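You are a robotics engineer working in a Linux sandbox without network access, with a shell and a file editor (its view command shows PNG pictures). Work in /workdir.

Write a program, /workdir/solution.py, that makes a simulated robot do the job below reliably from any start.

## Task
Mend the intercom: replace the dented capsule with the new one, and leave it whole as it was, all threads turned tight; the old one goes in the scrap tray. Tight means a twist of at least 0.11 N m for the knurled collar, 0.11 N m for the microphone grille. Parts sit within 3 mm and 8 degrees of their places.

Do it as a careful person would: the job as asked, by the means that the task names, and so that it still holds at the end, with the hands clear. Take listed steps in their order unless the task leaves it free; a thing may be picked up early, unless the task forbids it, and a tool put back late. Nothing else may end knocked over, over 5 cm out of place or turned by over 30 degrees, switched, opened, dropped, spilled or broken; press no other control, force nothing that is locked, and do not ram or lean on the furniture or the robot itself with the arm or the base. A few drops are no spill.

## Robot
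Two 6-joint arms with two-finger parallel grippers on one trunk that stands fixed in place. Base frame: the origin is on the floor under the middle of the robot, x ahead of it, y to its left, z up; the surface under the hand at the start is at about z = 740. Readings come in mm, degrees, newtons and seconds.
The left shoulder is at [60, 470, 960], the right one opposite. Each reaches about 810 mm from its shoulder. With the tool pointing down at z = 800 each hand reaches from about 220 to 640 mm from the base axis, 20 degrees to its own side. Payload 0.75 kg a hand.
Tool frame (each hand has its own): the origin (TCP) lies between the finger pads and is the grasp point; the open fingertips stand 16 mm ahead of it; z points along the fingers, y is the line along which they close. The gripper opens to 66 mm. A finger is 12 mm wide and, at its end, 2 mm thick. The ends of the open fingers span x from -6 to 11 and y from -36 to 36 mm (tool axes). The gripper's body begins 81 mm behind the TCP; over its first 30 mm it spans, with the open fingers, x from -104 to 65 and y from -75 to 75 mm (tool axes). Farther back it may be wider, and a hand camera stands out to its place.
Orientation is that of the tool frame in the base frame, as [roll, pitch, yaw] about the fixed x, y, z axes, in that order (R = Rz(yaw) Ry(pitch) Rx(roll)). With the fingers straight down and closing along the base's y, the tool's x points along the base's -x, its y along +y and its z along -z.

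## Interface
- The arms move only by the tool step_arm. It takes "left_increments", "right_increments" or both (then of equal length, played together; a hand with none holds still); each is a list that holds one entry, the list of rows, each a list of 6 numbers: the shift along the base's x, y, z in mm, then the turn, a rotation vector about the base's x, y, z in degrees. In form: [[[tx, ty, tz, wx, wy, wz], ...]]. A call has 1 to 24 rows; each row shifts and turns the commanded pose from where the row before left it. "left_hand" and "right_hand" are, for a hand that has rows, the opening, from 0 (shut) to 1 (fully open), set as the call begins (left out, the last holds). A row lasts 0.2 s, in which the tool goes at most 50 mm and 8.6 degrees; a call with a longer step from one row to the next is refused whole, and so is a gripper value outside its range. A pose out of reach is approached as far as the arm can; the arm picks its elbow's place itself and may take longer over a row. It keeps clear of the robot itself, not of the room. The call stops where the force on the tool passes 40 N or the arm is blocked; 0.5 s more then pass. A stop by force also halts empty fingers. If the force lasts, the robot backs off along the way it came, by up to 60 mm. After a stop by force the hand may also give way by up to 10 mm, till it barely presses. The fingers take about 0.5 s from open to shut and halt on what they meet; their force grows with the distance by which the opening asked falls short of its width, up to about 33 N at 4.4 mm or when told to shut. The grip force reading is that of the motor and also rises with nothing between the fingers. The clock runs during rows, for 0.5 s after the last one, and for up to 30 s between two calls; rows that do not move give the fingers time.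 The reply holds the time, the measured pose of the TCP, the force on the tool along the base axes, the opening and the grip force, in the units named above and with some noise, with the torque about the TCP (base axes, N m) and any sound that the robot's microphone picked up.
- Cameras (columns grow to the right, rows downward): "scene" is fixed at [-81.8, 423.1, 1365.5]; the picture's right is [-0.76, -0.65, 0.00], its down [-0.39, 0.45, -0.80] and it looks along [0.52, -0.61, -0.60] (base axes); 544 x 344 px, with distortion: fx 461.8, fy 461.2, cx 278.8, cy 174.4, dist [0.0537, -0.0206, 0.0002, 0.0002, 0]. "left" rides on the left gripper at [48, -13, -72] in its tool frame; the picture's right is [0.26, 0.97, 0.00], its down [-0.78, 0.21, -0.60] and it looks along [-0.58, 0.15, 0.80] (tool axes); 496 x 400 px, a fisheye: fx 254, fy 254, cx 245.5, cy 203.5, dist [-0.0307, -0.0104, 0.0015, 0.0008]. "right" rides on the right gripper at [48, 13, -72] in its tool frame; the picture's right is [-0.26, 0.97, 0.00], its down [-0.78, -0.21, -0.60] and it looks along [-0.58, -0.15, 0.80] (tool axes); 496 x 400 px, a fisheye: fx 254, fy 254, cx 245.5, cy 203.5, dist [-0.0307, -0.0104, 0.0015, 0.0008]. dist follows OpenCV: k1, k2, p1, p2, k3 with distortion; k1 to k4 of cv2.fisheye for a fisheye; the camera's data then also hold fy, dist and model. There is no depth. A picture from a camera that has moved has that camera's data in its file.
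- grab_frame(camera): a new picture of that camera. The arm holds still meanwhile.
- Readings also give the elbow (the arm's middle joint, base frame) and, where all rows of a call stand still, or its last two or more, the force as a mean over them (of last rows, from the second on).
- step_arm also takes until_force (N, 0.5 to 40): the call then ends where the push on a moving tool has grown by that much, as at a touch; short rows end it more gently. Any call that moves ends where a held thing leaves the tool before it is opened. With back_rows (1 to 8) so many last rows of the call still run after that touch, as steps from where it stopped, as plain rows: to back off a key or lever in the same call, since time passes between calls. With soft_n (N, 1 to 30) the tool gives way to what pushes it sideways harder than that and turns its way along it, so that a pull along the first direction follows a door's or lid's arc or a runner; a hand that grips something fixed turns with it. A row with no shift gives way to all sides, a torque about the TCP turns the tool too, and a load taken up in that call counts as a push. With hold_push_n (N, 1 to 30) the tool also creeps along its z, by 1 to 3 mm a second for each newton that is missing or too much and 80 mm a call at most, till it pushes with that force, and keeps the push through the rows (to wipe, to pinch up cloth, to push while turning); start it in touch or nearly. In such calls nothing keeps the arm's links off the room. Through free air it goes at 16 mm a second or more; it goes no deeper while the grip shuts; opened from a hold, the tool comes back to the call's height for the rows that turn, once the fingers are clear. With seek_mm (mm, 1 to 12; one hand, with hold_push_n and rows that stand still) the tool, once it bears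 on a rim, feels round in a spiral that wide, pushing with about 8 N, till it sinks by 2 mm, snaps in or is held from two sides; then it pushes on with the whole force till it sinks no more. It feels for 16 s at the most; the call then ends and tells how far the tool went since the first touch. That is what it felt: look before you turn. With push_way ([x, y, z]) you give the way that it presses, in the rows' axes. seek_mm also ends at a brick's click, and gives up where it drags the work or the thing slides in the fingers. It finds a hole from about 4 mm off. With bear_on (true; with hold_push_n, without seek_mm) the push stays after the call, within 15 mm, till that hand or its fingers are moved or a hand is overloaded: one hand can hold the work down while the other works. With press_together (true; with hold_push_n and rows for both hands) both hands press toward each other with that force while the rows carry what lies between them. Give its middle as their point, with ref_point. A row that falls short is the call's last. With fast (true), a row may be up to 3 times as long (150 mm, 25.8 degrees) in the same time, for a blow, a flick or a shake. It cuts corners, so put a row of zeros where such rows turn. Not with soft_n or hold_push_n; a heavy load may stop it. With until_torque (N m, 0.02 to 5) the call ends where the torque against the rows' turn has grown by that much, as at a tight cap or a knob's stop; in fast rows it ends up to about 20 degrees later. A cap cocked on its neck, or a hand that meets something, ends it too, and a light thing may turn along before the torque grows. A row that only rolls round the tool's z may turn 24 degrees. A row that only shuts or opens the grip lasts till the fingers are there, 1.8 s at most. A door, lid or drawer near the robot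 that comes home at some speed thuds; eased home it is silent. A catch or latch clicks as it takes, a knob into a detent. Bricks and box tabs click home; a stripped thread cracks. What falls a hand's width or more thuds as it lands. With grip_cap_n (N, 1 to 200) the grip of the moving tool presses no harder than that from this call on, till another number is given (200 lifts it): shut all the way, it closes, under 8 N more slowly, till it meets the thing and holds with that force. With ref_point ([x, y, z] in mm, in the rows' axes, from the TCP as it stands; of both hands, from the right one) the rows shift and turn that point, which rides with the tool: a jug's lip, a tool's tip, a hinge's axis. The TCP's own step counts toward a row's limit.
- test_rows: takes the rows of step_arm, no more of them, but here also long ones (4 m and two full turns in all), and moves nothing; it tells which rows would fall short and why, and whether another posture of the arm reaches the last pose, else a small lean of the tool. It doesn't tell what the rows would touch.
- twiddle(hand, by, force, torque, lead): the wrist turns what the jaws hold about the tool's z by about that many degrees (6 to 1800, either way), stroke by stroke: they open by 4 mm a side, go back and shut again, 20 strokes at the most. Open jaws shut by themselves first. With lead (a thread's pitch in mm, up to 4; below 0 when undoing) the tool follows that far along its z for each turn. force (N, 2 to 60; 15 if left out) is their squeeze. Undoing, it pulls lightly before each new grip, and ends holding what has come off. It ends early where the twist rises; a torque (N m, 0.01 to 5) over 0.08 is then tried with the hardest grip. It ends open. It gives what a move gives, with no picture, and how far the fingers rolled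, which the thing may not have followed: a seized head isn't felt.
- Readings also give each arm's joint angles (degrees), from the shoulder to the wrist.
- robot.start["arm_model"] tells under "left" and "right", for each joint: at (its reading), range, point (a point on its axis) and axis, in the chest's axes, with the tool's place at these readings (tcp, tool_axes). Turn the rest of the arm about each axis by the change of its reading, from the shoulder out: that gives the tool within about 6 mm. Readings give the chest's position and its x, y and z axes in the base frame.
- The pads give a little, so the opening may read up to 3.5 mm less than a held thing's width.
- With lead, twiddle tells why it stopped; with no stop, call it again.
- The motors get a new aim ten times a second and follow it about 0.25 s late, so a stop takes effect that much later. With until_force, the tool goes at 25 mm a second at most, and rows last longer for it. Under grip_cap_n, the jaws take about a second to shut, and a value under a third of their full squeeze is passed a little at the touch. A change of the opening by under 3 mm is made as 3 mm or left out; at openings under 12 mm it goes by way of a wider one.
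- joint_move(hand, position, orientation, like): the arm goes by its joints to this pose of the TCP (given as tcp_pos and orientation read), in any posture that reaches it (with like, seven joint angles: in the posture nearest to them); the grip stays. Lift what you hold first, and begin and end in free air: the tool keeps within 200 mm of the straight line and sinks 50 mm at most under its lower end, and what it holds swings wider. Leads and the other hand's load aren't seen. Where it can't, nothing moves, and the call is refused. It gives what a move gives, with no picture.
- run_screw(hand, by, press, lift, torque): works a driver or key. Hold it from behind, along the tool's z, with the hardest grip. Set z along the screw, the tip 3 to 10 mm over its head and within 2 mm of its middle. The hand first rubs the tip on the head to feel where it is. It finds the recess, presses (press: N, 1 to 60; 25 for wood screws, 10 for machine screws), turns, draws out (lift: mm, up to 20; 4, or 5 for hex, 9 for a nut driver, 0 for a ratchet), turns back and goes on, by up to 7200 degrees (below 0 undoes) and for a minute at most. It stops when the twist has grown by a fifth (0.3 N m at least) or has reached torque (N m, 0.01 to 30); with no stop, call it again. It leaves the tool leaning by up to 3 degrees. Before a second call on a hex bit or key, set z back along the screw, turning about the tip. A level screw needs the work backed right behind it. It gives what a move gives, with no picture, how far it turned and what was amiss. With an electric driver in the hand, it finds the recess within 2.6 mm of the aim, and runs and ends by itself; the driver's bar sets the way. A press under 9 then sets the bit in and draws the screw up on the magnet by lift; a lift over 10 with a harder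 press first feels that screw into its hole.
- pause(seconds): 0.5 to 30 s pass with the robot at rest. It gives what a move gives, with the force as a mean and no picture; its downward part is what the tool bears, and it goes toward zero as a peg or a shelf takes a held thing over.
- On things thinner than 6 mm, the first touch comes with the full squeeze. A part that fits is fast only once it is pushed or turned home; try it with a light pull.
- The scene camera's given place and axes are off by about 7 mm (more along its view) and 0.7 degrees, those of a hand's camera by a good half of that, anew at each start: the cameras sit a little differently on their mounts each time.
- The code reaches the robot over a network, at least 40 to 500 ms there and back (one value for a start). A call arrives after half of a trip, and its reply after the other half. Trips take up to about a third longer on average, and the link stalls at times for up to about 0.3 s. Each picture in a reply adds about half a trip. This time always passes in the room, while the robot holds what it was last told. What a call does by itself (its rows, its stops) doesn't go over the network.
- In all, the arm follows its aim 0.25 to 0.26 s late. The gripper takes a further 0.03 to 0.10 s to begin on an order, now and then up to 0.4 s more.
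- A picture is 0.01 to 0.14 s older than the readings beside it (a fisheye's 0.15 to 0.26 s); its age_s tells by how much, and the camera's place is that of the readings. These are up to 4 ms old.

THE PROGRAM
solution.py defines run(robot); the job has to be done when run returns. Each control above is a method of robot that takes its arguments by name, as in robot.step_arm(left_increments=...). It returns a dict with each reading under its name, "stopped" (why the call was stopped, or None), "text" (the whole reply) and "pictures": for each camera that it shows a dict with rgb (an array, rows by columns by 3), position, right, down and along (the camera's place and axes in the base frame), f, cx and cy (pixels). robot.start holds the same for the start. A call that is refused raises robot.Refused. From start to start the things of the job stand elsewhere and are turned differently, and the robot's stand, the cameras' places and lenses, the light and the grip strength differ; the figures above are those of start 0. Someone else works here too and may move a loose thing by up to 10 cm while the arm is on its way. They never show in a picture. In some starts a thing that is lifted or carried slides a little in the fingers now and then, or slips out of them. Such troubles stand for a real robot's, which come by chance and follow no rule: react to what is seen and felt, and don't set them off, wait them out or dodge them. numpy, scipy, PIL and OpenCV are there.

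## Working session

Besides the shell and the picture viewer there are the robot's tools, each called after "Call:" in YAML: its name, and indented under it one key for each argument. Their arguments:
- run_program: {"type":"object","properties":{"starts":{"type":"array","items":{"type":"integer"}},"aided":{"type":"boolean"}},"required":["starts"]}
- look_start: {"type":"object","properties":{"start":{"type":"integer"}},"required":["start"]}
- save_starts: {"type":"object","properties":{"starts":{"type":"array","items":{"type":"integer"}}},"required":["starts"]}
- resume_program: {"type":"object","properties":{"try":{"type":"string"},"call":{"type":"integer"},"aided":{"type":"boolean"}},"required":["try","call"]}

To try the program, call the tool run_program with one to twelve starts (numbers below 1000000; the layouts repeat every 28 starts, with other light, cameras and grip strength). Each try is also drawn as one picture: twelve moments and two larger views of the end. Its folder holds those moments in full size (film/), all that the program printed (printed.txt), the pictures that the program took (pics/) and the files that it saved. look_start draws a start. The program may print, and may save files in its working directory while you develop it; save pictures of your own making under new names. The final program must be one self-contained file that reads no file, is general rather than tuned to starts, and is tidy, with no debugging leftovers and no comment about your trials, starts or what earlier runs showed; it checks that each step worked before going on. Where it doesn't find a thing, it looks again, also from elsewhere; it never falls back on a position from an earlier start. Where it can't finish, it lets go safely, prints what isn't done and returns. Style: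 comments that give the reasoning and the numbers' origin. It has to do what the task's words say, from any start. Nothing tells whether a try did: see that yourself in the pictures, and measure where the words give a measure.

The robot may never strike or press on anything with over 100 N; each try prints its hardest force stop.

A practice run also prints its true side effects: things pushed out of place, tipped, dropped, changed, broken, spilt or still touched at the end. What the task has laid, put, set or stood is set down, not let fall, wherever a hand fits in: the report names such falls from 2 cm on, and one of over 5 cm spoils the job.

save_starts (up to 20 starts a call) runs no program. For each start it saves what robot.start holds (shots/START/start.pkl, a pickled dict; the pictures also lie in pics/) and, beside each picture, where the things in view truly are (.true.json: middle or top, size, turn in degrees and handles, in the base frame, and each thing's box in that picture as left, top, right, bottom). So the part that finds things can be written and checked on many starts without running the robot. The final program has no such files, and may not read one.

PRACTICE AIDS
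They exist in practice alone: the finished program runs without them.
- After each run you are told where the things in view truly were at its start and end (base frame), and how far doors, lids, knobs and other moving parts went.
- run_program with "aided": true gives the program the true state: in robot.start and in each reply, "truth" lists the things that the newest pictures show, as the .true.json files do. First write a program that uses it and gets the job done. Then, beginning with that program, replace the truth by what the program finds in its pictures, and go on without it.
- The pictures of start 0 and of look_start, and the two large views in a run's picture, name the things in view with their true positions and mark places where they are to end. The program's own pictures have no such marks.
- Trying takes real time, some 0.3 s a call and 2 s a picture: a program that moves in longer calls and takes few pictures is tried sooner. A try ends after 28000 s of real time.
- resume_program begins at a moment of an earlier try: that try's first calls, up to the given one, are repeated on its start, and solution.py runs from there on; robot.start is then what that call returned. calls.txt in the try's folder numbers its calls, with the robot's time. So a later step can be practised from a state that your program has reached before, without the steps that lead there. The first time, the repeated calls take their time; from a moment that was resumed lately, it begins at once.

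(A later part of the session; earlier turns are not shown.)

```bash
cd /workdir; cat dev/p25_parts.py dev/p30_arm.py
```

```text
# ---------------------------------------------------------------- the parts

class Part(Shape):
    """A shape that gets handled.

    seat: the height of its foot over the stand's foot; entry: the same where the close fit begins.
    thread: by how much a threaded part rests higher before it is screwed down.
    grip: where the pads take it, over its own foot.
    x: where its axis lies across the pads, in tool axes; what gets turned must lie on the tool's axis.
    force, shut: the squeeze in N and the opening asked; the foam and the rubber go out of round in a harder grip.
    """

    def __init__(self, name, *shape, seat, entry, grip, x, thread=0., force=200., shut=0., **paint):
        super().__init__(*shape, **paint)
        self.name, self.seat, self.entry, self.thread = name, seat, entry, thread
        self.grip, self.x, self.force, self.shut = grip, x, force, shut
        self.opening = min(2 * self.radius + 17, 66.)


# Profiles measured in hand-camera pictures from many sides (radius, height in mm).
STAND = Shape([(0, 0), (55.7, 0.6), (56, 9.1), (24.7, 15.7), (18.8, 21.7), (24.6, 54.3), (24.6, 62), (0, 62)],
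              [(23.9, 19.6), (56, 9.1)], range(7, 13), blue=[(52, 10), (42, 12.2), (32, 14.3)])
BOSS = Shape([(0, 0), (20.5, 0), (21.1, 4.6), (19, 6), (0, 6)], (), (2, 5, 6))
SOCKET = Shape([(0, 0), (14, 0), (13.7, 7.1), (8.2, 7.1), (8.2, 1), (0, 1)], [(8.2, 7.15)], (2, 6))
BARE = [(STAND, 0), (BOSS, 62), (SOCKET, 68)]
OLD = Part('dented capsule',
           [(0, 0), (7.7, 0), (7.7, 7), (13.1, 7), (13, 8.1), (10.2, 8.6), (9.8, 30.2), (0, 30.2)], [(9.2, 30.3)],
           seat=69, entry=76, grip=21.5, x=4, brown=[(10.1, 17), (10, 25), (6, 30.2)], black=[(7.7, 3), (4, 0)])
NEW = Part('new capsule',
           [(0, 0), (7.9, 0), (7.9, 7), (13.1, 7), (12.8, 8), (10.2, 8.6), (10.2, 28.9), (7.5, 31), (0, 31)],
           [(7.2, 31), (10.3, 19.4), (10.2, 23.9)], seat=69, entry=76, grip=15.5, x=3,
           yellow=[(4, 31)], black=[(7.9, 3), (4, 0)], blue=[(10.2, 21.6)], brass=[(11.7, 8.3), (11, 7)])
RING = Part('shock ring', [(10.4, 0), (13.5, 0), (13.4, 5.5), (10.4, 5.7), (10.4, 0)],
            seat=78, entry=100, grip=6.5, x=4, shut=22.5, orange=[(13.5, 2.7), (12, 5.6), (12, 0)])
COLLAR = Part('knurled collar', [(14, 0), (17.9, 0), (17.8, 18.3), (10.4, 19.4), (10.4, 16), (14, 16), (14, 0)], (), (0, 10),
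              seat=68, entry=85, grip=9, x=0, thread=2.3,
              brass=[(17.9, 6), (17.9, 13), (15.5, 18.7), (12.5, 19.1), (16, 0)])
FILTER = Part('pop filter', [(0, 0), (17.2, 0), (16.9, 16.2), (14, 21.1), (0, 21.6)],
              seat=88, entry=100, grip=11, x=3, force=10., shut=31., yellow=[(17.1, 8), (11, 21.3), (5, 21.5), (10, 0)])
GRILLE = Part('grille', [(0, 0), (25.1, 0), (25.1, 47.3), (22.5, 54.5), (0, 57)], [(22.3, 54.7), (25.1, 0)], (2, 7),
              seat=62, entry=68, grip=27, x=0, thread=2.3,
              steel=[(25.1, 10), (25.1, 25), (25.1, 40), (18, 55), (9, 56)])
STACKING = [(OLD, NEW), (RING,), (COLLAR,), (FILTER,), (GRILLE,)]       # as the leaflet shows it


# ---------------------------------------------------------------- the arms

JOINTS = [0, 1, 3, 4, 5, 6]     # the third of the seven readings is no joint
ROLL = 160.                     # the last joint's range, less a margin of 15 degrees
OPEN = 66.                      # mm between the open pads
# N m for each degree that a joint trails its aim, found by pressing on the table.
STIFF = np.array([0.75, 4.6, 4.0, 0.18, 0.65, 0.18])
SAG = np.array([0.4, 1.5, 1.2, 1., 1., 0.5])    # by so many degrees each joint's sag changes with posture and load


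class Trouble(Exception):
    """A step did not work; the text tells what is amiss."""


class Lost(Trouble):
    """A thing is not where it should be."""

    def __init__(self, shape):
        super().__init__(f'the {getattr(shape, "name", "microphone")} is not where it was')
        self.shape = shape


def row_between(start, goal):
    """The row of step_arm that leads from one pose to another."""
    return np.r_[goal[0] - start[0], turn_of(goal[1] @ start[1].T)]


class Arm:
    """One arm. Poses are (position, axes) as read, with the axes corrected by `lean`.

    Each joint trails its aim by a sag, plus or minus a slack that depends on the way it last
    went. Both are measured here and added to the aim, so that short moves run straight.
    """

    def __init__(self, robot, hand):
        self.robot, self.hand, self.model = robot, hand, robot.start['arm_model'][hand]
        self.mount, self.tilt = Mount(hand), np.zeros(3)
        self.shoulder = np.array(self.model['point'][1]) + robot.start['chest position']
        self.slack = np.array([0.1, 0.6, 0.35, 0.1, 0.2, 0.15])     # degrees, till measure_slack has run
        self.sag, self.way = np.zeros(6), np.zeros(6)
        self.usual = self.sag, self.slack
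        self.aim, self.heard = None, ''
        self.read(robot.start)

    def read(self, reply):
        self.reply = reply
        self.heard += ' '.join(line for line in reply.get('text', '').splitlines() if line.startswith(('heard', 'stopped')))
        value = {key[len(self.hand) + 1:]: reply[key] for key in reply if key.startswith(self.hand + '_')}
        self.p = np.array(value['tcp_pos'], float)
        self.R_read = Rotation.from_euler('xyz', value['orientation'], degrees=True).as_matrix()
        self.q = self.joints_for(self.p, self.R_read, np.array(value['joint angles'], float)[JOINTS])
        self.width = float(value['gripper_width'])
        self.force = np.array(value.get('mean force', value['ft_force']), float)
        self.torque = np.array(value['torque'], float)

    def bearing(self, p):
        return heading(p - self.shoulder)

    def lean(self, p):
        """How the tool truly leans from its reading. That stems from the joints, so it swings with the arm."""
        return turn(turn(UP * self.bearing(p)) @ self.tilt)

    @property
    def R(self):
        return self.lean(self.p) @ self.R_read

    def chain(self, q):
        """The tool's position and axes at these joint angles, and the joints' points and axes."""
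        R, t = np.eye(3), np.array(self.robot.start['chest position'], float)
        points, axes = [], []
        for j, reading in zip(JOINTS, q):
            point, axis = np.array(self.model['point'][j]), unit(self.model['axis'][j])
            points.append(R @ point + t)
            axes.append(R @ axis)
            step = turn(axis * (reading - self.model['at'][j]))
            R, t = R @ step, t + R @ (point - step @ point)
        tool = Rotation.from_matrix(np.transpose(self.model['tool_axes'])).as_matrix()
        return R @ self.model['tcp'] + t, R @ tool, np.array(points), np.array(axes)

    def joints_for(self, p, R, q):
        """The joint angles nearest to q that give this pose as read (Newton's method)."""
        for _ in range(25):
            at, axes_now, points, axes = self.chain(q)
            miss = np.r_[p - at, turn_of(R @ axes_now.T)]
            if np.abs(miss).max() < 1e-3:
                break
            jacobian = np.c_[np.radians(np.cross(axes, at - points)), axes].T
            step = np.linalg.solve(jacobian.T @ jacobian + 1e-4 * np.eye(6), jacobian.T @ miss)
            q = q + step * min(1, 25 / np.abs(step).max())
        return q

    def sync(self):
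        """A joint move sets the commanded pose outright, so that it is known from then on."""
        p, R = self.chain(self.q + self.sag)[:2]
        p, orientation = p.round(1), Rotation.from_matrix(R).as_euler('xyz', degrees=True).round(1)
        self.read(self.robot.joint_move(hand=self.hand, position=p.tolist(), orientation=orientation.tolist(),
                                        like=np.insert(self.q, 2, 0).tolist()))
        self.aim = p, Rotation.from_euler('xyz', orientation, degrees=True).as_matrix()

    def send(self, goals, **options):
        """Leads the commanded pose through these poses, a row for each; tells if it was stopped.

        The robot takes rows to 0.1 mm and 0.01 degrees, so each makes up for the rounding of the last.
        """
        rows, aims = [], [self.aim]
        for goal in goals:
            row = row_between(aims[-1], goal)
            limit = 23 if norm(row[:3]) < 0.5 and norm(np.cross(row[3:], goal[1][:, 2])) < 0.05 else 8.4
            for parts in range(int(max(norm(row[:3]) / 48, norm(row[3:]) / limit)) + 1, 0, -1):
                row = row_between(aims[-1], goal) / parts
                shift, spin = row[:3].round(1), row[3:].round(2)
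                rows.append([*shift.tolist(), *spin.tolist()])
                aims.append((aims[-1][0] + shift, turn(spin) @ aims[-1][1]))
        for first in range(0, len(rows), 24):
            some = rows[first:first + 24]
            self.read(self.robot.step_arm(**{self.hand + '_increments': [some]}, **options))
            self.aim = aims[first + len(some)]
            if 'now the measured one' in self.reply['text']:
                self.aim = self.p.copy(), self.R_read
            if 'out of reach' in self.reply['text']:
                self.sync()
                return True
            if self.reply['stopped']:
                return True
        return False

    def path(self, p, R, pace, spin=8., ease=True):
        """Joint angles along the straight way to a pose, at most pace mm and spin degrees a row.

        The last joint turns on its own, the way round that keeps it in its range.
        """
        goal = self.lean(p).T @ R
        shift, tip = p - self.p, turn_of(swing(self.R_read[:, 2], goal[:, 2]))

        def along(shares):
            path = [self.q]
            for s in shares:
                path.append(self.joints_for(self.p + s * shift, turn(s * tip) @ self.R_read, path[-1]))

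        end = along([0.25, 0.5, 0.75, 1])[-1, 5] + turn_of(self.R_read.T @ turn(-tip) @ goal)[2]
        end = np.clip(wrap(end), -ROLL - 8, ROLL + 8)
        count = max(norm(shift) / pace, (norm(tip) + abs(end - self.q[5])) / spin, 0.1)
        count = int(np.ceil(count * (1.3 if ease else 1)))
        shares = np.arange(1, count + 1) / count
        if ease:
            # Slowing down at the end lets the joints catch up, so that the miss shows the sag.
            shares = shares + 0.9 * shares ** 2 * (1 - shares)
        path = along(shares)
        path[1:, 5] = self.q[5] + shares * (end - self.q[5])
        return path

    def reaches(self, p, R):
        """Whether this pose leaves the joints room for their slack, and keeps the arm off the robot."""
        path = self.path(p, R, 250, 45, ease=False)
        q = path[-1]
        # The wrist keeps 25 degrees from being straight, where its joints would spin.
        if not (25 < q[4] < 118 and abs(q[3]) < 110 and abs(q[5]) < ROLL + 7 and q[1] < self.model['range'][1][1] - 4):
            return False
        poses = [self.aim] + [self.chain(q)[:2] for q in path[1:]]
        rows = [row_between(*pair).tolist() for pair in zip(poses, poses[1:])]
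        # The answer lists the rows that would fall short, then gives the reason in brackets.
        return f' {len(rows)} (' not in self.robot.test_rows(**{self.hand + '_increments': [rows]})['text']

    def follow(self, path, learn=1., relax=True, **options):
        """Runs the joints along a path; a row of its own first takes up the slack.

        learn is the share of the miss that is put down to sag. relax ends with the aim in the
        middle of the slack, since a joint that is left at its edge creeps on.
        """
        aims, turned = [], path[0]
        for q in path[1:]:
            back = (np.abs(q - turned) > 0.03) & (np.sign(q - turned) != self.way)
            self.way = np.where(back, np.sign(q - turned), self.way)
            if back.any() and not aims:
                aims.append(turned + self.sag + self.slack * self.way)
            turned = np.where(np.sign(q - turned) == self.way, q, turned)
            aims.append(turned + self.sag + self.slack * self.way)
        way = self.way
        if relax:
            aims += [aims[-1], turned + self.sag]
            self.way = np.zeros(6)
        stopped = self.send([self.chain(q)[:2] for q in aims], **options)
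        if not stopped:
            miss = learn * np.abs(way) * (turned - self.q)
            # After a long way the sag is new; after a short one, only the lead for that direction was off.
            change = np.maximum(miss * way / 2, -self.slack) * (np.abs(path[-1] - path[0]).max() < 4)
            sag, slack = self.usual
            # The bounds keep a miss that stems from touching something from being learnt.
            self.sag = np.clip(self.sag + miss - change * way, sag - SAG, sag + SAG)
            self.slack = np.clip(self.slack + change, 0.5 * slack - 0.05, 1.5 * slack + 0.1).clip(0)
        return stopped

    def go(self, p, R=None, pace=35., spin=7.5, **options):
        if self.follow(self.path(np.asarray(p, float), self.R if R is None else R, pace, spin), **options):
            raise Trouble('the arm was stopped on its way')

    def settle(self, p, R, within=0.5, tip=0 * UP):
        """Goes to a pose in free air, so that a point (tool axes) is right within so many mm, or twice that in z.

        Each joint that moves stops about 0.15 degrees off, by chance. So the last of the miss is
        trimmed away with one joint for each direction, and only with those that are still off.
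        """
        for _ in range(3):
            if norm(p - self.p) < 2 and norm(turn_of(R @ self.R.T) * [1, 1, 0.3]) < 0.7:
                break
            self.go(p, R, pace=6, learn=0.6)
        trim = [0, 1, 4]        # waist, shoulder, wrist
        for attempt in range(14):
            at = self.p + self.R @ tip
            _, _, points, axes = self.chain(self.q)
            moves = np.radians(np.cross(axes, at - points))[trim]
            step = np.linalg.solve(moves.T, p + R @ tip - at)
            off = np.abs(step) * np.linalg.norm(moves, axis=1) > within * (0.8 + 0.04 * attempt) * np.array([1, 2, 1])
            if not off.any():
                break
            step[off] = np.linalg.lstsq((moves[off] * [1, 1, 1 if off[1] else 0]).T, p + R @ tip - at, rcond=None)[0]
            if norm(p + R @ tip - at) > 10 or self.follow(
                    [self.q, self.q + np.eye(6)[trim].T @ np.clip(step * off, -1, 1)], learn=0.5):
                raise Trouble('the arm does not get to its place')

    def measure_slack(self):
        """Swings all joints by 2.5 degrees to and fro, well beyond their slack."""
        start, misses = self.q, []
        signs = np.array([1, -1, -1, 1, 1, 1])
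        for way in (signs, -signs) * 3:
            goal = start + 1.25 * way
            self.follow(np.linspace(self.q, goal, 7), learn=0.)
            misses.append(goal - self.q)
        to, fro = np.mean(misses[0::2], 0), np.mean(misses[1::2], 0)
        self.slack = np.clip(self.slack + signs * (to - fro) / 2, 0.02, 2)
        self.sag = self.sag + (to + fro) / 2
        self.usual = self.sag, self.slack

    def feel(self, goal, R, step=1.5):
        """Goes toward the goal step by step till it meets something, and tells if it did.

        Friction makes the robot's own force stop fire in free air, so a touch is told instead by
        the tool falling behind by 2.2 mm, or the force rising by 3.5 N over what it was on the way.
        """
        way, q, lags, forces = unit(goal - self.p), self.q, [], []
        for p in np.linspace(self.p, goal, int(norm(goal - self.p) / step) + 2)[1:]:
            q, before = self.joints_for(p, self.lean(p).T @ R, q), q
            stopped = self.follow(np.linspace(before, q, 3), learn=0., relax=False)
            lags.append((p - self.p) @ way)
            forces.append(-self.force @ way)
            if stopped or lags[-1] > 2.2 + np.clip(np.median(lags[:-2] or [0.5]), -1, 1.5) or (
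                    len(forces) > 3 and forces[-1] > np.median(forces[1:-1]) + 3.5):
                return True
        return False

    def push(self, force, start=None):
        """Pushes straight up (N; down if below 0) from the pose as read at the start; tells if stopped.

        A lower aim alone would push aside as well, since the joints differ in stiffness. The
        height and the roll are taken as they are now, so that the force lasts where the work yields.
        """
        p, R = start or (self.p, self.R_read)
        q = np.r_[self.joints_for(flat(p) + UP * self.p[2], R, self.q)[:5], self.q[5]]
        at, _, points, axes = self.chain(q)
        lead = np.cross(axes, at - points)[:, 2] * force / 1000 / STIFF
        self.way = np.zeros(6)
        return self.send([self.chain(q + self.sag + lead + self.slack * np.clip(lead / 0.1, -1, 1))[:2]] * 3)

    def relax(self):
        self.push(0)

    def roll(self, degrees):
        """Turns the last joint alone, which keeps the tool's place and any push."""
        p, R = self.aim
        return self.send([(p, R @ turn(UP * a)) for a in np.linspace(0, degrees, int(abs(degrees) / 20) + 2)[1:]])

    def stir(self, radius):
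        """Leads the aim twice round a level circle, rolling to and fro so that friction can't hold it."""
        p, R = self.aim
        return self.send([(p + radius * min(1, i / 4, (24 - i) / 2) * turn(30 * i * UP) @ X,
                           R @ turn(-15 * np.sin(np.pi * i / 6) * UP)) for i in range(1, 25)])

    def rock(self, vector, pivot):
        """Turns the aim by a rotation vector about a point."""
        (p, R), count = self.aim, int(norm(vector) / 2) + 1
        steps = [turn(vector * (i + 1) / count) for i in range(count)]
        return self.send([(pivot + step @ (p - pivot), step @ R) for step in steps])

    def grip(self, width, force=200.):
        """Opens to this width, or shuts (0) with at most this force."""
        self.send([self.aim], **{self.hand + '_hand': min(width / OPEN, 1.)}, grip_cap_n=force)

    def look(self):
        """A picture from the hand. It is up to 0.26 s old, but each call ends with half a second of rest."""
        picture = self.robot.grab_frame(camera=self.hand)['pictures'][self.hand]
        given, view = View(picture), self.mount.view(picture, self.width)
        R = given.R @ self.mount.nominal.T
        view.read = R, given.t - R @ (MOUNT_AT * [1, self.mount.side, 1])
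        return self.placed(view)

    def placed(self, view):
        """Puts the camera where the reading that came with its picture, and the lean, have it."""
        view.tool = R, p = self.lean(view.read[1]) @ view.read[0], view.read[1]
        view.R, view.t = R @ self.mount.R, R @ self.mount.t + p
        return view
```

```bash
cd /workdir; cat dev/p20_shape.py dev/p40_scene.py
```

```text
# ---------------------------------------------------------------- round things

class Shape:
    """A turned body. The profile (radius, height in mm) runs from the foot outward and up.

    marks are further circles that show as a line: creases and changes of colour. paint gives,
    for each colour, some circles on the surface that have it; the first colour is the most telling.
    """

    def __init__(self, profile, marks=(), plain=(), **paint):
        self.profile, self.paint = np.array(profile, float), paint
        self.marks = np.array(marks, float).reshape(-1, 2)
        self.plain = set(plain)     # corners (2 i) and faces (2 i + 1) whose outline does not show
        self.radius, self.height = self.profile.max(0)
        self.foot = self.profile[:, 1].min()
        # The section, drawn at 4 px a mm and pared a little, tells what lies inside the body.
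        section = np.zeros((int(4 * (self.height - self.foot)) + 5, int(4 * self.radius) + 5), np.uint8)
        cv2.fillPoly(section, [np.round(4 * (self.profile - [0, self.foot]) + [0, 2]).astype(np.int32)], 1)
        self.section = cv2.erode(section, np.ones((3, 3), np.uint8)) > 0

    def holds(self, points):
        h, w = self.section.shape
        u = np.round(4 * np.hypot(points[..., 0], points[..., 1])).astype(int)
        v = np.round(4 * (points[..., 2] - self.foot) + 2).astype(int)
        return self.section[np.clip(v, 0, h - 1), np.minimum(u, w - 1)]

    def outline(self, eye, spacing):
        """Points and tangents of the lines seen from the eye (own axes), spacing px apart."""
        off, bearing = np.hypot(eye[0], eye[1]) + 1e-9, np.arctan2(eye[1], eye[0])
        run = np.diff(self.profile, axis=0)
        out = unit(run[:, ::-1] * [1, -1])
        found = []

        def step(r, z):
            return spacing * max(np.hypot(off, eye[2] - z), r) / 254

        def circle(r, z):
            a = np.linspace(0, 2 * np.pi, max(int(2 * np.pi * r / step(r, z)), 12), endpoint=False)
            c, s = np.cos(a + bearing), np.sin(a + bearing)
            return np.cos(a), np.c_[r * c, r * s, np.full(len(a), z)], np.c_[-s, c, 0 * a]

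        for i, (r, z) in enumerate(self.profile[:-1]):
            before = i - 1 if i or np.allclose(self.profile[0], self.profile[-1]) else None
            convex = before is not None and run[before, 0] * run[i, 1] - run[before, 1] * run[i, 0] > 0
            if r > 0 and convex and 2 * i not in self.plain:
                cos, points, tangents = circle(r, z)
                faces = [n[0] * (off * cos - r) + n[1] * (eye[2] - z) > 0 for n in (out[before], out[i])]
                rim = faces[0] != faces[1]
                found.append((points[rim], tangents[rim]))
            cos = (r - out[i, 1] * (eye[2] - z) / out[i, 0]) / off if out[i, 0] > 0.05 else 2
            if abs(cos) < 1 and 2 * i + 1 not in self.plain:
                count = int(norm(run[i]) * 0.6 / step(r, z)) + 1
                rz = self.profile[i] + run[i] * (np.arange(count)[:, None] + 0.5) / count
                for a in (bearing + np.arccos(cos), bearing - np.arccos(cos)):
                    lift = np.array([[np.cos(a), np.sin(a), 0], [0, 0, 1]])
                    found.append((rz @ lift, np.tile(unit(run[i]) @ lift, (count, 1))))
        found += [circle(r, z)[1:] for r, z in self.marks] + [(np.zeros((0, 3)),) * 2]
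        return np.concatenate([f[0] for f in found]), np.concatenate([f[1] for f in found])


class Body:
    """Shapes stacked on one axis, as (shape, height), with the place of the foot and the axis."""

    def __init__(self, stack, foot, axis=UP):
        self.stack = [(stack, 0.)] if isinstance(stack, Shape) else list(stack)
        self.foot, self.axis = np.array(foot, float), unit(axis)
        self.profile = np.concatenate([shape.profile + [0, z] for shape, z in self.stack])
        self.radius, self.height = self.profile.max(0)
        self.middle = self.at(self.height / 2)

    def at(self, height):
        return self.foot + self.axis * height

    def moved(self, R, t):
        return Body(self.stack, R @ self.foot + t, R @ self.axis)

    def axes(self):
        return np.array(across(self.axis) + (self.axis,))

    def lowest(self):
        """The height of its lowest point."""
        return self.foot[2] + (self.profile @ [-norm(self.axis[:2]), self.axis[2]]).min()

    def hides(self, points, eye):
        """Which of the points have this body between them and the eye."""
        axes = self.axes()
        points, eye = (points - self.foot) @ axes.T, (eye - self.foot) @ axes.T
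        reach = np.r_[np.arange(0.8, 12, 0.8), np.arange(12, 150, 2.5)]
        way = points[:, None] + unit(eye - points)[:, None] * reach[None, :, None]
        return np.any([shape.holds(way - UP * z).any(1) for shape, z in self.stack], 0)

    def visible(self, view, points, others):
        seen = view.shows(view.project(points))
        for body in (self,) + tuple(others):
            seen[seen] = ~body.hides(points[seen], view.t)
        return seen

    def coat(self, view, others=()):
        """Its visible patches of paint, as (colour, points)."""
        a = np.linspace(0, 2 * np.pi, 16, endpoint=False)
        circle, patches = np.c_[np.cos(a), np.sin(a)] @ self.axes()[:2], []
        for shape, base in self.stack:
            for colour, circles in shape.paint.items():
                points = np.concatenate([self.at(base + z) + r * circle for r, z in circles])
                patches.append((colour, points[self.visible(view, points, others)]))
        return [(colour, points) for colour, points in patches if len(points) > 2]

    def outline(self, view, others=(), spacing=2.5):
        """The visible lines: points, their pixels, and their normals in the picture."""
        axes = self.axes()
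        eye = axes @ (view.t - self.foot)
        found = [shape.outline(eye - UP * z, spacing) for shape, z in self.stack]
        points = np.concatenate([f[0] + UP * z for f, (_, z) in zip(found, self.stack)]) @ axes + self.foot
        tangents = np.concatenate([f[1] for f in found]) @ axes
        seen = self.visible(view, points, others)
        points, pixels = points[seen], view.project(points[seen])
        return points, pixels, unit(view.project(points + 0.1 * tangents[seen]) - pixels)[:, ::-1] * [1, -1]


def painted(view, coat, move=lambda points: points):
    """How well the picture has the colours of a coat, from 0 to 1."""
    shares = [view.sample(view.project(move(points)), view.likeness(colour)).mean(-1) for colour, points in coat]
    return np.mean(shares, 0) if shares else 0.


def fit(view, body, shift=10., tilt=3., others=(), reaches=(5, 3, 2, 1.5)):
    """Moves the body till its outline lies on the edges in the picture.

    shift (mm) and tilt (degrees, about each axis) tell how far it may be from where it is given;
    each is one number or three. The answer carries `support`, the share of its outline that met an
    edge, and `match`, the geometric mean of that and of how well the colours agree.
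    """
    prior = 1 / np.r_[shift * np.ones(3), tilt * np.ones(3)] ** 2
    total, now, support = np.zeros(6), Body(body.stack, body.foot, body.axis), 0.
    for reach in reaches:
        points, pixels, normals = now.outline(view, others)
        if len(points) < 15:
            support = 0.
            break
        gap, contrast = view.edges(pixels, normals, reach)
        moves = list(np.eye(3)) + [np.cross(a, points - now.middle) * np.pi / 180 for a in np.eye(3)]
        A = np.stack([((view.project(points + 0.05 * m) - pixels) * normals).sum(1) / 0.05 for m in moves], 1)
        weight, change = np.clip((contrast - 0.025) / 0.15, 0, 1), np.zeros(6)
        for scale in np.geomspace(0.6 * reach, 0.25 * reach, 6):
            # Neighbouring points share their errors, so each counts as good to about 1 px only.
            w = weight / (1 + ((gap - A @ change) / scale) ** 2) ** 2
            change = np.linalg.solve(A.T @ (A * w[:, None]) + np.diag(prior), A.T @ (w * gap) - prior * total)
        total += change
        axis = turn(change[3:]) @ now.axis
        now = Body(body.stack, now.middle + change[:3] - axis * body.height / 2, axis)
        support = float(np.mean((np.abs(gap - A @ change) < 0.7) & (weight > 0.1)))
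    now.support, now.match = support, float(np.sqrt(support * painted(view, now.coat(view, others))))
    return now


def slide(view, body, spans, others=(), keep=3):
    """Tries the body at all sums of some shifts, each given as (step, steps to either side).

    Gives the best few that lie apart, as (score, body).
    """
    points, _, normals = body.outline(view, others, 4)
    if len(points) < 8:
        return [(0., body)]
    points, normals = (a[::len(points) // 120 + 1] for a in (points, normals))
    counts = np.stack(np.meshgrid(*[np.arange(-n, n + 1) for _, n in spans]), -1).reshape(-1, 1, len(spans))
    shifts = counts @ np.array([step for step, _ in spans], float)
    pixels = view.project(points + shifts)
    score = view.response(pixels, normals).mean(1) + 0.5 * painted(view, body.coat(view, others), shifts.__add__)
    best = []
    for _ in range(keep):
        i = score.argmax()
        best.append((score[i], Body(body.stack, body.foot + shifts[i, 0], body.axis)))
        score[np.linalg.norm(pixels[:, ::8] - pixels[i, ::8], axis=2).mean(1) < 3] = -1
    return best


def search(view, body, radius, depth=0., shift=10., tilt=3., others=(), plane=UP):
    """Like fit, for a body that may be radius mm away in a plane (given by its normal) and depth mm along the sight.

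    The depth should be short, since a rim that is near looks much like a wider one farther off.
    """
    sight = body.middle - view.t
    pace = 1.3 * norm(sight) / view.f[0]
    spans = [(pace * a, int(np.ceil(radius / pace))) for a in across(plane)]
    spans.append((0.03 * sight, int(np.ceil(depth / (0.03 * norm(sight))))))
    tries = [fit(view, b, shift, tilt, others, (3, 2, 1.5)) for _, b in slide(view, body, spans, others)]
    return max(tries, key=lambda b: b.support + b.match)


def resting(stack, table):
    """The ways in which a body can rest on the table: upright, on its head, and on its side."""
    def laid(axis):
        return Body(stack, UP * (table - Body(stack, 0 * UP, axis).lowest()), axis)

    side = min((turn([0, t, 0]) @ UP for t in range(80, 110)), key=lambda axis: laid(axis).middle[2])
    return [laid(axis) for axis in [UP, -UP] + [turn(UP * yaw) @ side for yaw in range(0, 360, 20)]]


def find(view, stack, table, allowed, others=()):
    """Looks for a body anywhere on the table, starting from the patches of its colours; best fit first."""
    poses, tries, seeds = resting(stack, table), [], []
    size = view.f[0] * poses[0].radius / (view.t[2] - table)        # px, roughly
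    for colour in list(poses[0].stack[0][0].paint)[:2]:
        patch = cv2.GaussianBlur(view.likeness(colour), (0, 0), 0.3 * size)
        rows, columns = np.nonzero((patch == ndimage.maximum_filter(patch, int(2 * size))) & (patch > 0.08))
        pixels = np.c_[columns, rows][np.argsort(-patch[rows, columns])]
        pixels = pixels[view.rays(pixels)[:, 2] < -0.5]
        seeds += [pixel for pixel in pixels if allowed(view.on_plane(pixel, poses[0].middle))][:4]
    for pixel in seeds:
        for pose in poses:
            body = pose.moved(np.eye(3), view.on_plane(pixel, pose.middle) - pose.middle)
            pace = 2 * norm(body.middle - view.t) / view.f[0]
            steps = int(0.6 * max(body.radius, body.height) / pace) + 1
            tries += slide(view, body, [(pace * a, steps) for a in np.eye(3)[:2]], others, 1)
    tries = [search(view, body, 3, 8, 10, (2, 2, 10), others) for _, body in sorted(tries, key=lambda t: -t[0])[:6]]
    return sorted((b for b in tries if abs(b.lowest() - table - 4) < 18), key=lambda b: -b.match)


# ---------------------------------------------------------------- the table

CELL = 5.       # mm; the grid covers all of the table that the right hand can reach
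GRID = np.stack(np.meshgrid(np.arange(50, 750, CELL), np.arange(-800, 400, CELL), [0.], indexing='ij'), -1)[:, :, 0]
SLOPE = np.radians(54)      # the leaflet leans back at this angle


def from_above(view, image, z):
    """A picture laid on the grid at height z, and the cells that it shows from steeper than 30 degrees."""
    points = GRID + UP * z
    pixels = view.project(points)
    shown = view.shows(pixels) & (unit(view.t - points)[..., 2] > 0.5)
    return view.sample(pixels, image.astype(np.float32)) * shown, shown


def find_slab(views, colour, size, z):
    """A flat oblong of one colour: the share of it that was seen, its middle and its turn."""
    maps = [from_above(view, view.likeness(colour), z) for view in views]
    votes = sum(np.minimum(4 * like, 2) - shown for like, shown in maps) / np.maximum(sum(m[1] for m in maps), 1)
    offsets = np.stack(np.meshgrid(*[CELL * np.arange(-22, 23)] * 2, [0.], indexing='ij'), -1)[:, :, 0]
    best = (-1, None, 0)
    for yaw in range(0, 180, 6):
        out = (np.abs(offsets @ turn(UP * yaw))[..., :2] - np.array(size) / 2).max(2)
        inside, around = np.clip(0.5 - out / CELL, 0, 1), (out > 5) * (out < 20) * 1.
        # The colour must end at the oblong's edges, which rules out larger things.
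        score = (cv2.filter2D(votes, -1, inside) - cv2.filter2D(np.maximum(votes, 0), -1, around)) / inside.sum()
        best = max(best, (score.max(), GRID.reshape(-1, 3)[score.argmax()] + UP * z, yaw), key=lambda b: b[0])
    return best


def find_mic(view, stack, table):
    """Tries the whole microphone at each large blue patch. The leaflet's drawings of it fit far worse."""
    labels, count = ndimage.label(cv2.GaussianBlur(view.likeness('blue'), (0, 0), 1.5) > 0.4)
    found = []
    for label in range(1, count + 1):
        pixels = np.argwhere(labels == label)[:, ::-1]
        if len(pixels) > 600 and view.rays(pixels)[:, 2].max() < -0.4:
            points = view.on_plane(pixels, UP * (table + 12))
            middle = flat(points.min(0) + points.max(0)) / 2
            found.append(search(view, Body(stack, middle + UP * table), 25, 20, tilt=2))
    return found


def button_bearing(view, foot):
    """Where the red button lies on the stand, as a bearing from the axis; None if it is hidden."""
    a = np.radians(np.arange(0, 360, 1.5))
    points = foot + np.stack([np.c_[r * np.cos(a), r * np.sin(a), 0 * a + 13] for r in np.arange(32, 50, 2.)])
    pixels = view.project(points)
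    u, v, _ = np.moveaxis(view.sample(pixels, view.tint), 2, 0)
    red = ((u > 0.45) & (v > -0.3 * u) & view.shows(pixels)).mean(0)
    if red.sum() < 3:
        return None
    return heading([red @ np.cos(a), red @ np.sin(a)])


class Table:
    """What the survey pictures show: the free mat and the leaflet, the only tall thing near the work."""

    def __init__(self, views, mic):
        self.z = mic[2]
        free, shown = np.any([from_above(view, view.mat(), self.z) for view in views], 0)
        self.free = ndimage.binary_closing(free)
        self.room = CELL * ndimage.distance_transform_edt(self.free)
        self.mat = ndimage.binary_closing(self.free, iterations=14)     # also under the things on it
        # The leaflet's foot is the longest straight edge of the mat beyond the microphone.
        near = (np.linalg.norm(flat(GRID - mic), axis=2) < 400) & ndimage.binary_erosion(shown, iterations=3)
        soft = ndimage.gaussian_filter(self.free * 1., 1)
        cells, slopes = GRID[near] - flat(mic), -np.stack([*np.gradient(soft), 0 * soft], -1)[near]
        best = -1
        for yaw in range(-80, 81):
            normal = turn(UP * yaw)[:, 0]
            weight = np.maximum(slopes @ normal, 0) * (unit(slopes) @ normal > 0.9)
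            votes = ndimage.gaussian_filter1d(np.histogram(cells @ normal, np.arange(60, 300, 2), weights=weight)[0], 1.5)
            if votes.max() > best:
                best, self.back, self.foot = votes.max(), normal, mic + (61 + 2 * votes.argmax()) * normal
        # Its ends may be hidden, so it counts as standing along all of that stretch where no mat was seen behind it.
        self.steps, self.side = np.arange(-500, 500, CELL), np.cross(UP, self.back)
        line = self.foot + self.steps[:, None] * self.side
        stretches, count = ndimage.label(ndimage.binary_closing(~self.at(self.free, line + 25 * self.back), iterations=4))
        edge = np.bincount(stretches, self.at(self.free, line - 15 * self.back), count + 2)
        self.beside = CELL * ndimage.distance_transform_edt(stretches != 1 + edge[1:].argmax())

    def at(self, grid, points):
        index = np.clip(np.round((points - GRID[0, 0])[..., :2] / CELL).astype(int), 0, np.array(grid.shape) - 1)
        return grid[index[..., 0], index[..., 1]]

    def off_leaflet(self, points):
        """How far these points are from the leaflet; below 0 inside it."""
        way = points - self.foot
        face = way[..., 2] * np.cos(SLOPE) - way @ self.back * np.sin(SLOPE)
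        beside = np.interp(way @ self.side, self.steps, self.beside)
        return np.where(beside > 20, np.maximum(face, beside - 20), face)
```

```bash
cd /workdir; cat dev/p50_hand.py
```

```text
# ---------------------------------------------------------------- handling things

PAD = 11.       # the pads take a part this far ahead of the TCP, 5 mm from their tips
TOOL = 200.     # from the wrist to the TCP
REACH = 585.    # from the shoulder to the wrist; at 606 mm the elbow is straight and has no control
NEAR = 300.     # nearer than this to the trunk's axis, a leaning hand would meet the robot itself
MATCH = 0.46    # a fit on the right thing scores over 0.55, one on something else under 0.4
LEANS = (-62., 38.)     # beyond these, the gripper's body meets the table before the fingers do
BODY = np.array([(x, y, z) for x in np.linspace(-104, 65, 8) for y in np.linspace(-75, 75, 7) for z in (-81, -111)]
                + [(x, y, z) for x in (-45, 0, 45) for y in (-45, 0, 45) for z in (-140, -170, -200)]
                + [(x, y, -66) for x in (35, 60) for y in (0, 26)])       # the gripper, the wrist and the camera


def pose(yaw, lean=0.):
    """Tool axes with the fingers closing level. With lean > 0, the hand lies toward yaw with its camera on top."""
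    return turn(UP * yaw) @ turn(Y * lean) @ DOWN


class Hand:
    """The right hand among the things on the table; it takes them, carries them and sets them down."""

    def __init__(self, robot):
        self.arm = Arm(robot, 'right')
        self.on = [OLD, RING, COLLAR, FILTER, GRILLE]       # the parts on the stand
        self.loose = {}                                     # the others, each as it was last seen
        self.held = None                                    # the body in the fingers, in tool axes
        self.foot = self.table = self.tray = None           # the stand's foot, and what the survey finds
        self.tries, self.dice = 0, np.random.default_rng(0)     # failed tries of this step; they vary the next

    def mic(self):
        return Body(BARE + [(part, part.seat) for part in self.on], self.foot)

    def bodies(self, but=None):
        return [body for part, body in self.loose.items() if part is not but]

    def on_table(self, body):
        return body.moved(np.eye(3), UP * (self.table.z - body.lowest()))

    # ------------------------------------------------------------ planning

    def crowding(self, p, R, opening, target=None):
        """A cost for the hand coming near the table, the leaflet or a thing, or the arm being stretched."""
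        fingers = np.array([(x, side * min(opening / 2 + out, 75), z) for side in (-1, 1) for x, out, z in
                            ((10, 3, 16), (-3, 3, 14), (15, 17, -20), (-10, 17, -20), (-22, 28, -40), (30, 30, -45))])
        columns = [(b.middle, norm([b.radius, b.height / 2 * norm(b.axis[:2])]), 2 * b.middle[2] - b.lowest())
                   for b in self.bodies(target)]
        if target is not STAND:
            columns += [(self.foot, 25, self.foot[2] + self.mic().height), (self.foot, 56, self.foot[2] + 16)]
        wrist = p - TOOL * R[:, 2]
        cost = 5 * max(max(norm(wrist + UP * up - self.arm.shoulder) for up in (0, 50)) - REACH, 0) ** 2
        cost += max(NEAR - 40 - norm(flat(wrist)), 0) ** 2
        forearm = wrist + np.arange(0, 250, 25)[:, None] * unit(self.arm.shoulder - wrist) - 30 * UP
        # The wanted gaps cover the error of a place seen from afar (about 10 mm) and of the tool's lean.
        for points, wanted in ((fingers @ R.T + p, 10), (forearm, 20), (BODY @ R.T + p, 25)):
            gaps = [self.table.off_leaflet(points)]
            gaps += [np.maximum(np.linalg.norm(flat(points - at), axis=1) - r, points[:, 2] - top) for at, r, top in columns]
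            cost += sum(max(wanted - gap.min(), 0) ** 2 for gap in gaps)
            columns.append((self.tray[0], 75, self.table.z + 12))       # only the fingers may go into the tray
        return cost + max(self.table.z + 14 - points[:, 2].min(), 0) ** 2

    def choose(self, options, opening, target=None):
        """The best of some (cost, TCP, axes) that the arm reaches, with the crowding added to its cost."""
        ranked = []
        for cost, p, R in options:
            crowding = self.crowding(p, R, opening, target)
            if crowding < 400:      # that leaves the gripper's body a gap of 5 mm
                ranked.append((cost + crowding + 20 * self.tries * self.dice.random(), p, R))
        for option in sorted(ranked, key=lambda option: option[0])[:40]:
            if self.arm.reaches(*option[1:]):
                return option
        raise Trouble('there is no room for the hand')

    def yaws(self, p):
        """All yaws, each with a small cost for leaving the one in which the lean was measured."""
        return [(abs(off) / 15, self.arm.bearing(p) + off) for off in range(-150, 151, 15)]

    def spots(self, room):
        """Free places on the mat within easy reach, nearest to the microphone first."""
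        points = GRID[::3, ::3][self.table.room[::3, ::3] > room] + UP * self.table.z
        away = lambda p: np.linalg.norm(flat(points - p), axis=1)
        good = ((np.abs(away(self.arm.shoulder) - 430) < 100) & (away(0 * UP) > NEAR) & (away(self.foot) > 75 + room)
                & (away(self.tray[0]) > 80 + room) & (self.table.off_leaflet(points) > 30 + room))
        for body in self.bodies():
            good &= away(body.middle) > 45 + room
        return points[good][np.argsort(away(self.foot)[good])]

    # ------------------------------------------------------------ moving and looking

    def safe_height(self):
        """At this height of the TCP, fingers and load pass 15 mm over the tallest thing."""
        hang = max(norm(self.held.foot), norm(self.held.at(self.held.height))) if self.held else 0
        return self.foot[2] + self.mic().height + 15 + max(hang, 25)

    def travel(self, p, R):
        """Goes up, across and down."""
        arm = self.arm
        if norm(flat(p - arm.p)) > 25 or angle(R[:, 2], arm.R[:, 2]) > 10:
            z = self.safe_height()
            if arm.p[2] < z - 3:
                arm.go(flat(arm.p) + UP * z)
            arm.go(flat(p) + UP * max(z, p[2]), R)
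        elif angle(R[:, 0], arm.R[:, 0]) > 10:
            arm.go(flat(arm.p) + UP * max(arm.p[2], p[2]), R)
        arm.go(p, R, pace=20)

    def look_down(self, p, height, yaw=0.):
        """A picture of a place from above, or from as near as the arm and the leaflet allow."""
        R, back = pose(self.arm.bearing(p) + yaw), unit(flat(self.arm.shoulder - p))
        p = flat(p) - 15 * R[:, 0] + UP * (self.foot[2] + height)
        for _ in range(60):
            if norm(p + UP * TOOL - self.arm.shoulder) < REACH - 10 and (
                    self.table is None or self.table.off_leaflet(np.r_[BODY, [16 * UP]] @ R.T + p).min() > 30):
                break
            p = p + 5 * back
        self.travel(np.maximum(p, [NEAR - 40, -np.inf, 0]), R)
        return self.arm.look()

    def see(self, view, body, radius, tilt=0.5):
        """The body as this picture shows it, within radius mm of where it should be."""
        others = [self.held.moved(*view.tool)] if self.held else []
        # Heights are read right to 4 mm with the tool upright, and to 16 mm with it leaning far.
        depth = min(radius, 4 + 14 * norm(view.tool[0][:2, 2]))
        seen = fit(view, search(view, body, radius, depth, tilt=tilt, others=others), tilt=tilt, others=others)
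        if seen.match < MATCH:
            raise Lost(body.stack[0][0])
        return seen

    def see_mic(self, view, radius):
        """Updates the stand's place. The work is at its top, so any error of lean is left to its foot."""
        seen = self.see(view, self.mic(), radius, 2.)
        self.foot = seen.at(seen.height - 10) - UP * (seen.height - 10)
        return self.mic()

    def sitting(self, view, part):
        """How far over its seat a part sits on the stand; None if it is not there."""
        rest = [Body(BARE + [(other, other.seat) for other in self.on if other is not part], self.foot)]
        seen = max((fit(view, Body(part, self.foot + UP * height), (0.3, 0.3, 3), 0.5, rest, (3, 2, 1.5))
                    for height in range(part.seat, part.entry + 4, 2)), key=lambda body: body.match)
        self.note = 'sit', part.name, seen.foot - self.foot - UP * part.seat, seen.support, seen.match
        return seen.foot[2] - self.foot[2] - part.seat if seen.match > MATCH else None

    def locate(self, part, near):
        """Looks for a loose part round a place, and then farther out."""
        stack = self.loose[part].stack if part in self.loose else part

        def allowed(p):
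            return (self.table.at(self.table.mat, p) and self.table.off_leaflet(p) > -15 and norm(flat(p - self.foot)) > 35
                    and all(norm(flat(p - body.middle)) > body.radius + 8 for body in self.bodies(part)))

        self.arm.grip(OPEN)
        for offset in ((0, 0), (100, 0), (-100, 0), (0, -150), (0, 150), (-120, -150), (-120, 150), (0, -300), (0, 300)):
            view = self.look_down(near + turn(UP * self.arm.bearing(near))[:, :2] @ offset, 165)
            found = find(view, stack, self.table.z, allowed, [self.mic()])
            if found and found[0].match > MATCH + 0.04:
                self.loose[part] = found[0]
                return
        raise Trouble(f'the {part.name} is nowhere to be seen')

    # ------------------------------------------------------------ taking and letting go

    def close_in(self, body, grip, x, R, see, backs=(50, 12, 0)):
        """Brings the open fingers round a body, looking at it from these distances on the way."""
        for count, back in enumerate(backs + (0, 0)):
            goal = body.at(grip) - R @ [x, 0, PAD + back]
            if back > 30 and count == 0:
                self.travel(goal, R)
            elif count < len(backs) or norm((goal - self.arm.p) * [1, 1, 0.6]) > 0.8:
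                self.arm.settle(goal, R, within=1.2 if back else 0.6)
            else:
                break
            body = see(self.arm.look(), body, 22 if back > 30 else 4)
        return body

    def shut(self, part, body):
        """Shuts the fingers on a body, softly first so as not to knock it over."""
        arm = self.arm
        held = body.moved(arm.R.T, -arm.R.T @ arm.p)
        for _ in range(5):      # under a light squeeze the fingers may take longer than the call
            width = arm.width
            arm.grip(part.shut, min(part.force, 6))
            if arm.width < 2 * body.radius + 1 and (not part.shut or arm.width > width - 1):
                break
        arm.grip(part.shut, part.force)
        # The pads bring it to the middle between them.
        self.held, arm.heard = Body(held.stack, held.foot * [1, 0, 1], held.axis * [1, 0, 1]), ''
        self.check_grip()

    def slipped(self):
        """Every part is over 19 mm thick, and the opening reads 3.5 mm low at most."""
        return self.arm.width < 14 or 'left the tool' in self.arm.heard

    def check_grip(self):
        if self.slipped():
            raise Lost(self.forget())

    def forget(self):
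        """Books the held part as lost, somewhere under the hand."""
        part, where = self.held.stack[0][0], self.held.moved(self.arm.R, self.arm.p)
        self.held = None
        if part not in self.on:
            self.loose[part] = self.on_table(Body(where.stack, where.foot))
        return part

    def check_held(self, view):
        """Measures where the part sits in the fingers, in which it may have slid, or swung about the pads."""
        self.check_grip()
        part, view = self.held.stack[0][0], copy(view)
        # The work is done in tool axes, stretched so that a squashed part is round again.
        squash = np.array([1, min((self.arm.width + 0.7) / (2 * part.radius), 1) if part.shut else 1, 1])
        view.R, view.t = squash[:, None] * self.arm.mount.R, self.arm.mount.t / squash

        def best(swings, radius, tilt):
            guesses = [self.held.moved(E, PAD * UP - E @ (PAD * UP)) for E in (turn(Y * a) for a in swings)]
            return max((search(view, guess, radius, 0, (4, 0.3, 4), (0.1, tilt, 0.1), plane=Y) for guess in guesses),
                       key=lambda body: body.support + body.match)

        seen, swung = best([0], 2, 0.1), best([-24, -12, 0, 12, 24], 9, 5)
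        self.note = seen, swung, self.held
        # A free fit of the lean is only good to 2 degrees, so it must be clearly better to count.
        if swung.support > seen.support + 0.12:
            seen = swung
        if seen.match > MATCH - 0.1:
            self.held = Body(seen.stack, seen.foot * [1, 0, 1], (seen if seen is swung else self.held).axis * [1, 0, 1])
        elif painted(view, self.held.coat(view)) < 0.1 and part.shut:      # these fingers don't close on the loss
            raise Lost(self.forget())

    def held_lean(self):
        """By how much the held part leans when the tool is upright, counted as in pose."""
        return float(np.degrees(np.arctan2(-self.held.axis[0], -self.held.axis[2])))

    def let_go(self, back=45.):
        arm, where = self.arm, self.held.moved(self.arm.R, self.arm.p)
        arm.relax()
        arm.grip(self.held.stack[0][0].opening)
        self.held = None
        if back:
            arm.go(arm.p - back * arm.R[:, 2], pace=8)
        return where

    def pick(self, part, carrier=None):
        """Takes a loose part from the table, or from the carrier that it sits on.

        One that does not stand upright is taken with the hand leaning toward its top, as far as
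        there is room, so that it can be set down more upright.
        """
        owner = carrier or part
        body = self.loose[owner]
        base = dict(body.stack)[part]
        tipped = angle(body.axis, UP)
        if tipped < 30:
            body = Body(body.stack, body.foot)
            turns = [(cost + 20 * -lean, yaw, lean) for cost, yaw in self.yaws(body.foot) for lean in (0, -15, -30, -45)]
        elif tipped > 150:
            turns = [(cost + 60 * (lean < 1), yaw, lean) for cost, yaw in self.yaws(body.foot) for lean in (LEANS[1], 0, -20, -40)]
        else:
            yaw = heading(body.axis)
            turns = [(0, yaw, LEANS[1])] + [(60 + 2 * abs(lean), yaw + flip, lean) for flip in (0, 180) for lean in range(-30, 31, 10)]
        _, _, R = self.choose([(cost, body.at(base + part.grip) - pose(*turn_) @ [part.x, 0, PAD], pose(*turn_))
                               for cost, *turn_ in turns], part.opening, owner)
        self.arm.grip(part.opening)
        tilt = 0.2 if tipped < 30 and R[2, 2] < -0.99 else 3.
        body = self.close_in(body, base + part.grip, part.x, R, lambda view, body, radius: self.see(view, body, radius, tilt))
        if carrier:
            self.loose[carrier], body = Body(carrier, body.foot), Body(part, body.at(base), body.axis)
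        else:
            del self.loose[part]
        self.shut(part, body)
        self.arm.go(self.arm.p + 30 * UP, pace=3 if carrier else 8)
        self.check_held(self.arm.look())

    def set_down(self):
        """Sets the held part on a free place: upright, or else on its side where it can be righted."""
        part, lean = self.held.stack[0][0], self.held_lean()
        side = angle(resting(self.held.stack, 0)[-1].axis, UP)
        tipped = next((t for t in (0, side, -side, 180, -180) if LEANS[0] - 8 < t - lean < LEANS[1] + 8), lean)
        easy = abs(tipped) < 1 and abs(lean) < 20
        options = []
        for rank, spot in enumerate(self.spots(40 if easy else 70)[:120:4]):
            # A leaning hand lies across the arm's line: there the wrist is far from straight.
            yaws = self.yaws(spot)[::2] if easy else [(0, self.arm.bearing(spot) + off) for off in (-90, 90)]
            for cost, yaw in yaws:
                R = pose(yaw, tipped - lean)
                hanging = self.held.moved(R, 0 * UP)
                p = spot - flat(hanging.middle) - UP * hanging.lowest()
                if tipped:
                    next_R = pose(heading(hanging.axis), LEANS[1])
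                    cost += 5 * self.crowding(p + hanging.at(part.grip) - next_R @ [part.x, 0, PAD], next_R, part.opening)
                options.append((cost + 2 * rank, p, R))
        _, p, R = self.choose(options, part.opening)
        self.lower_at(p, R, 8 if easy else 16)
        self.loose[part] = self.on_table(self.let_go())

    def lower_at(self, p, R, doubt):
        """Lowers the held part till it touches, within doubt mm of the TCP's being at p."""
        self.travel(p + UP * (doubt + 15), R)
        before = self.held.moved(R, p).lowest()
        self.check_held(self.arm.look())
        p = p + UP * (before - self.held.moved(R, p).lowest())
        self.arm.settle(p + UP * doubt, R, within=1.5)
        self.arm.feel(p - UP * (3 if self.held.stack[0][0].shut else doubt), R)

    def stand_up(self, part):
        """Ends with the part standing upright on the table."""
        for _ in range(6):
            if not self.held:
                if angle(self.loose[part].axis, UP) < 30:
                    return
                self.pick(part)
            self.set_down()
            self.loose[part] = self.see(self.look_down(self.loose[part].middle, 110), self.loose[part], 20, 5.)
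        raise Trouble(f'the {part.name} does not stay upright')

    def fetch(self, part):
        """Ends with the part in the fingers, upright and in line with the tool."""
        for _ in range(5):
            if not self.held:
                self.pick(part)
            if abs(self.held_lean()) < 6:
                return
            self.set_down()
        raise Trouble(f'the {part.name} could not be taken upright')
```

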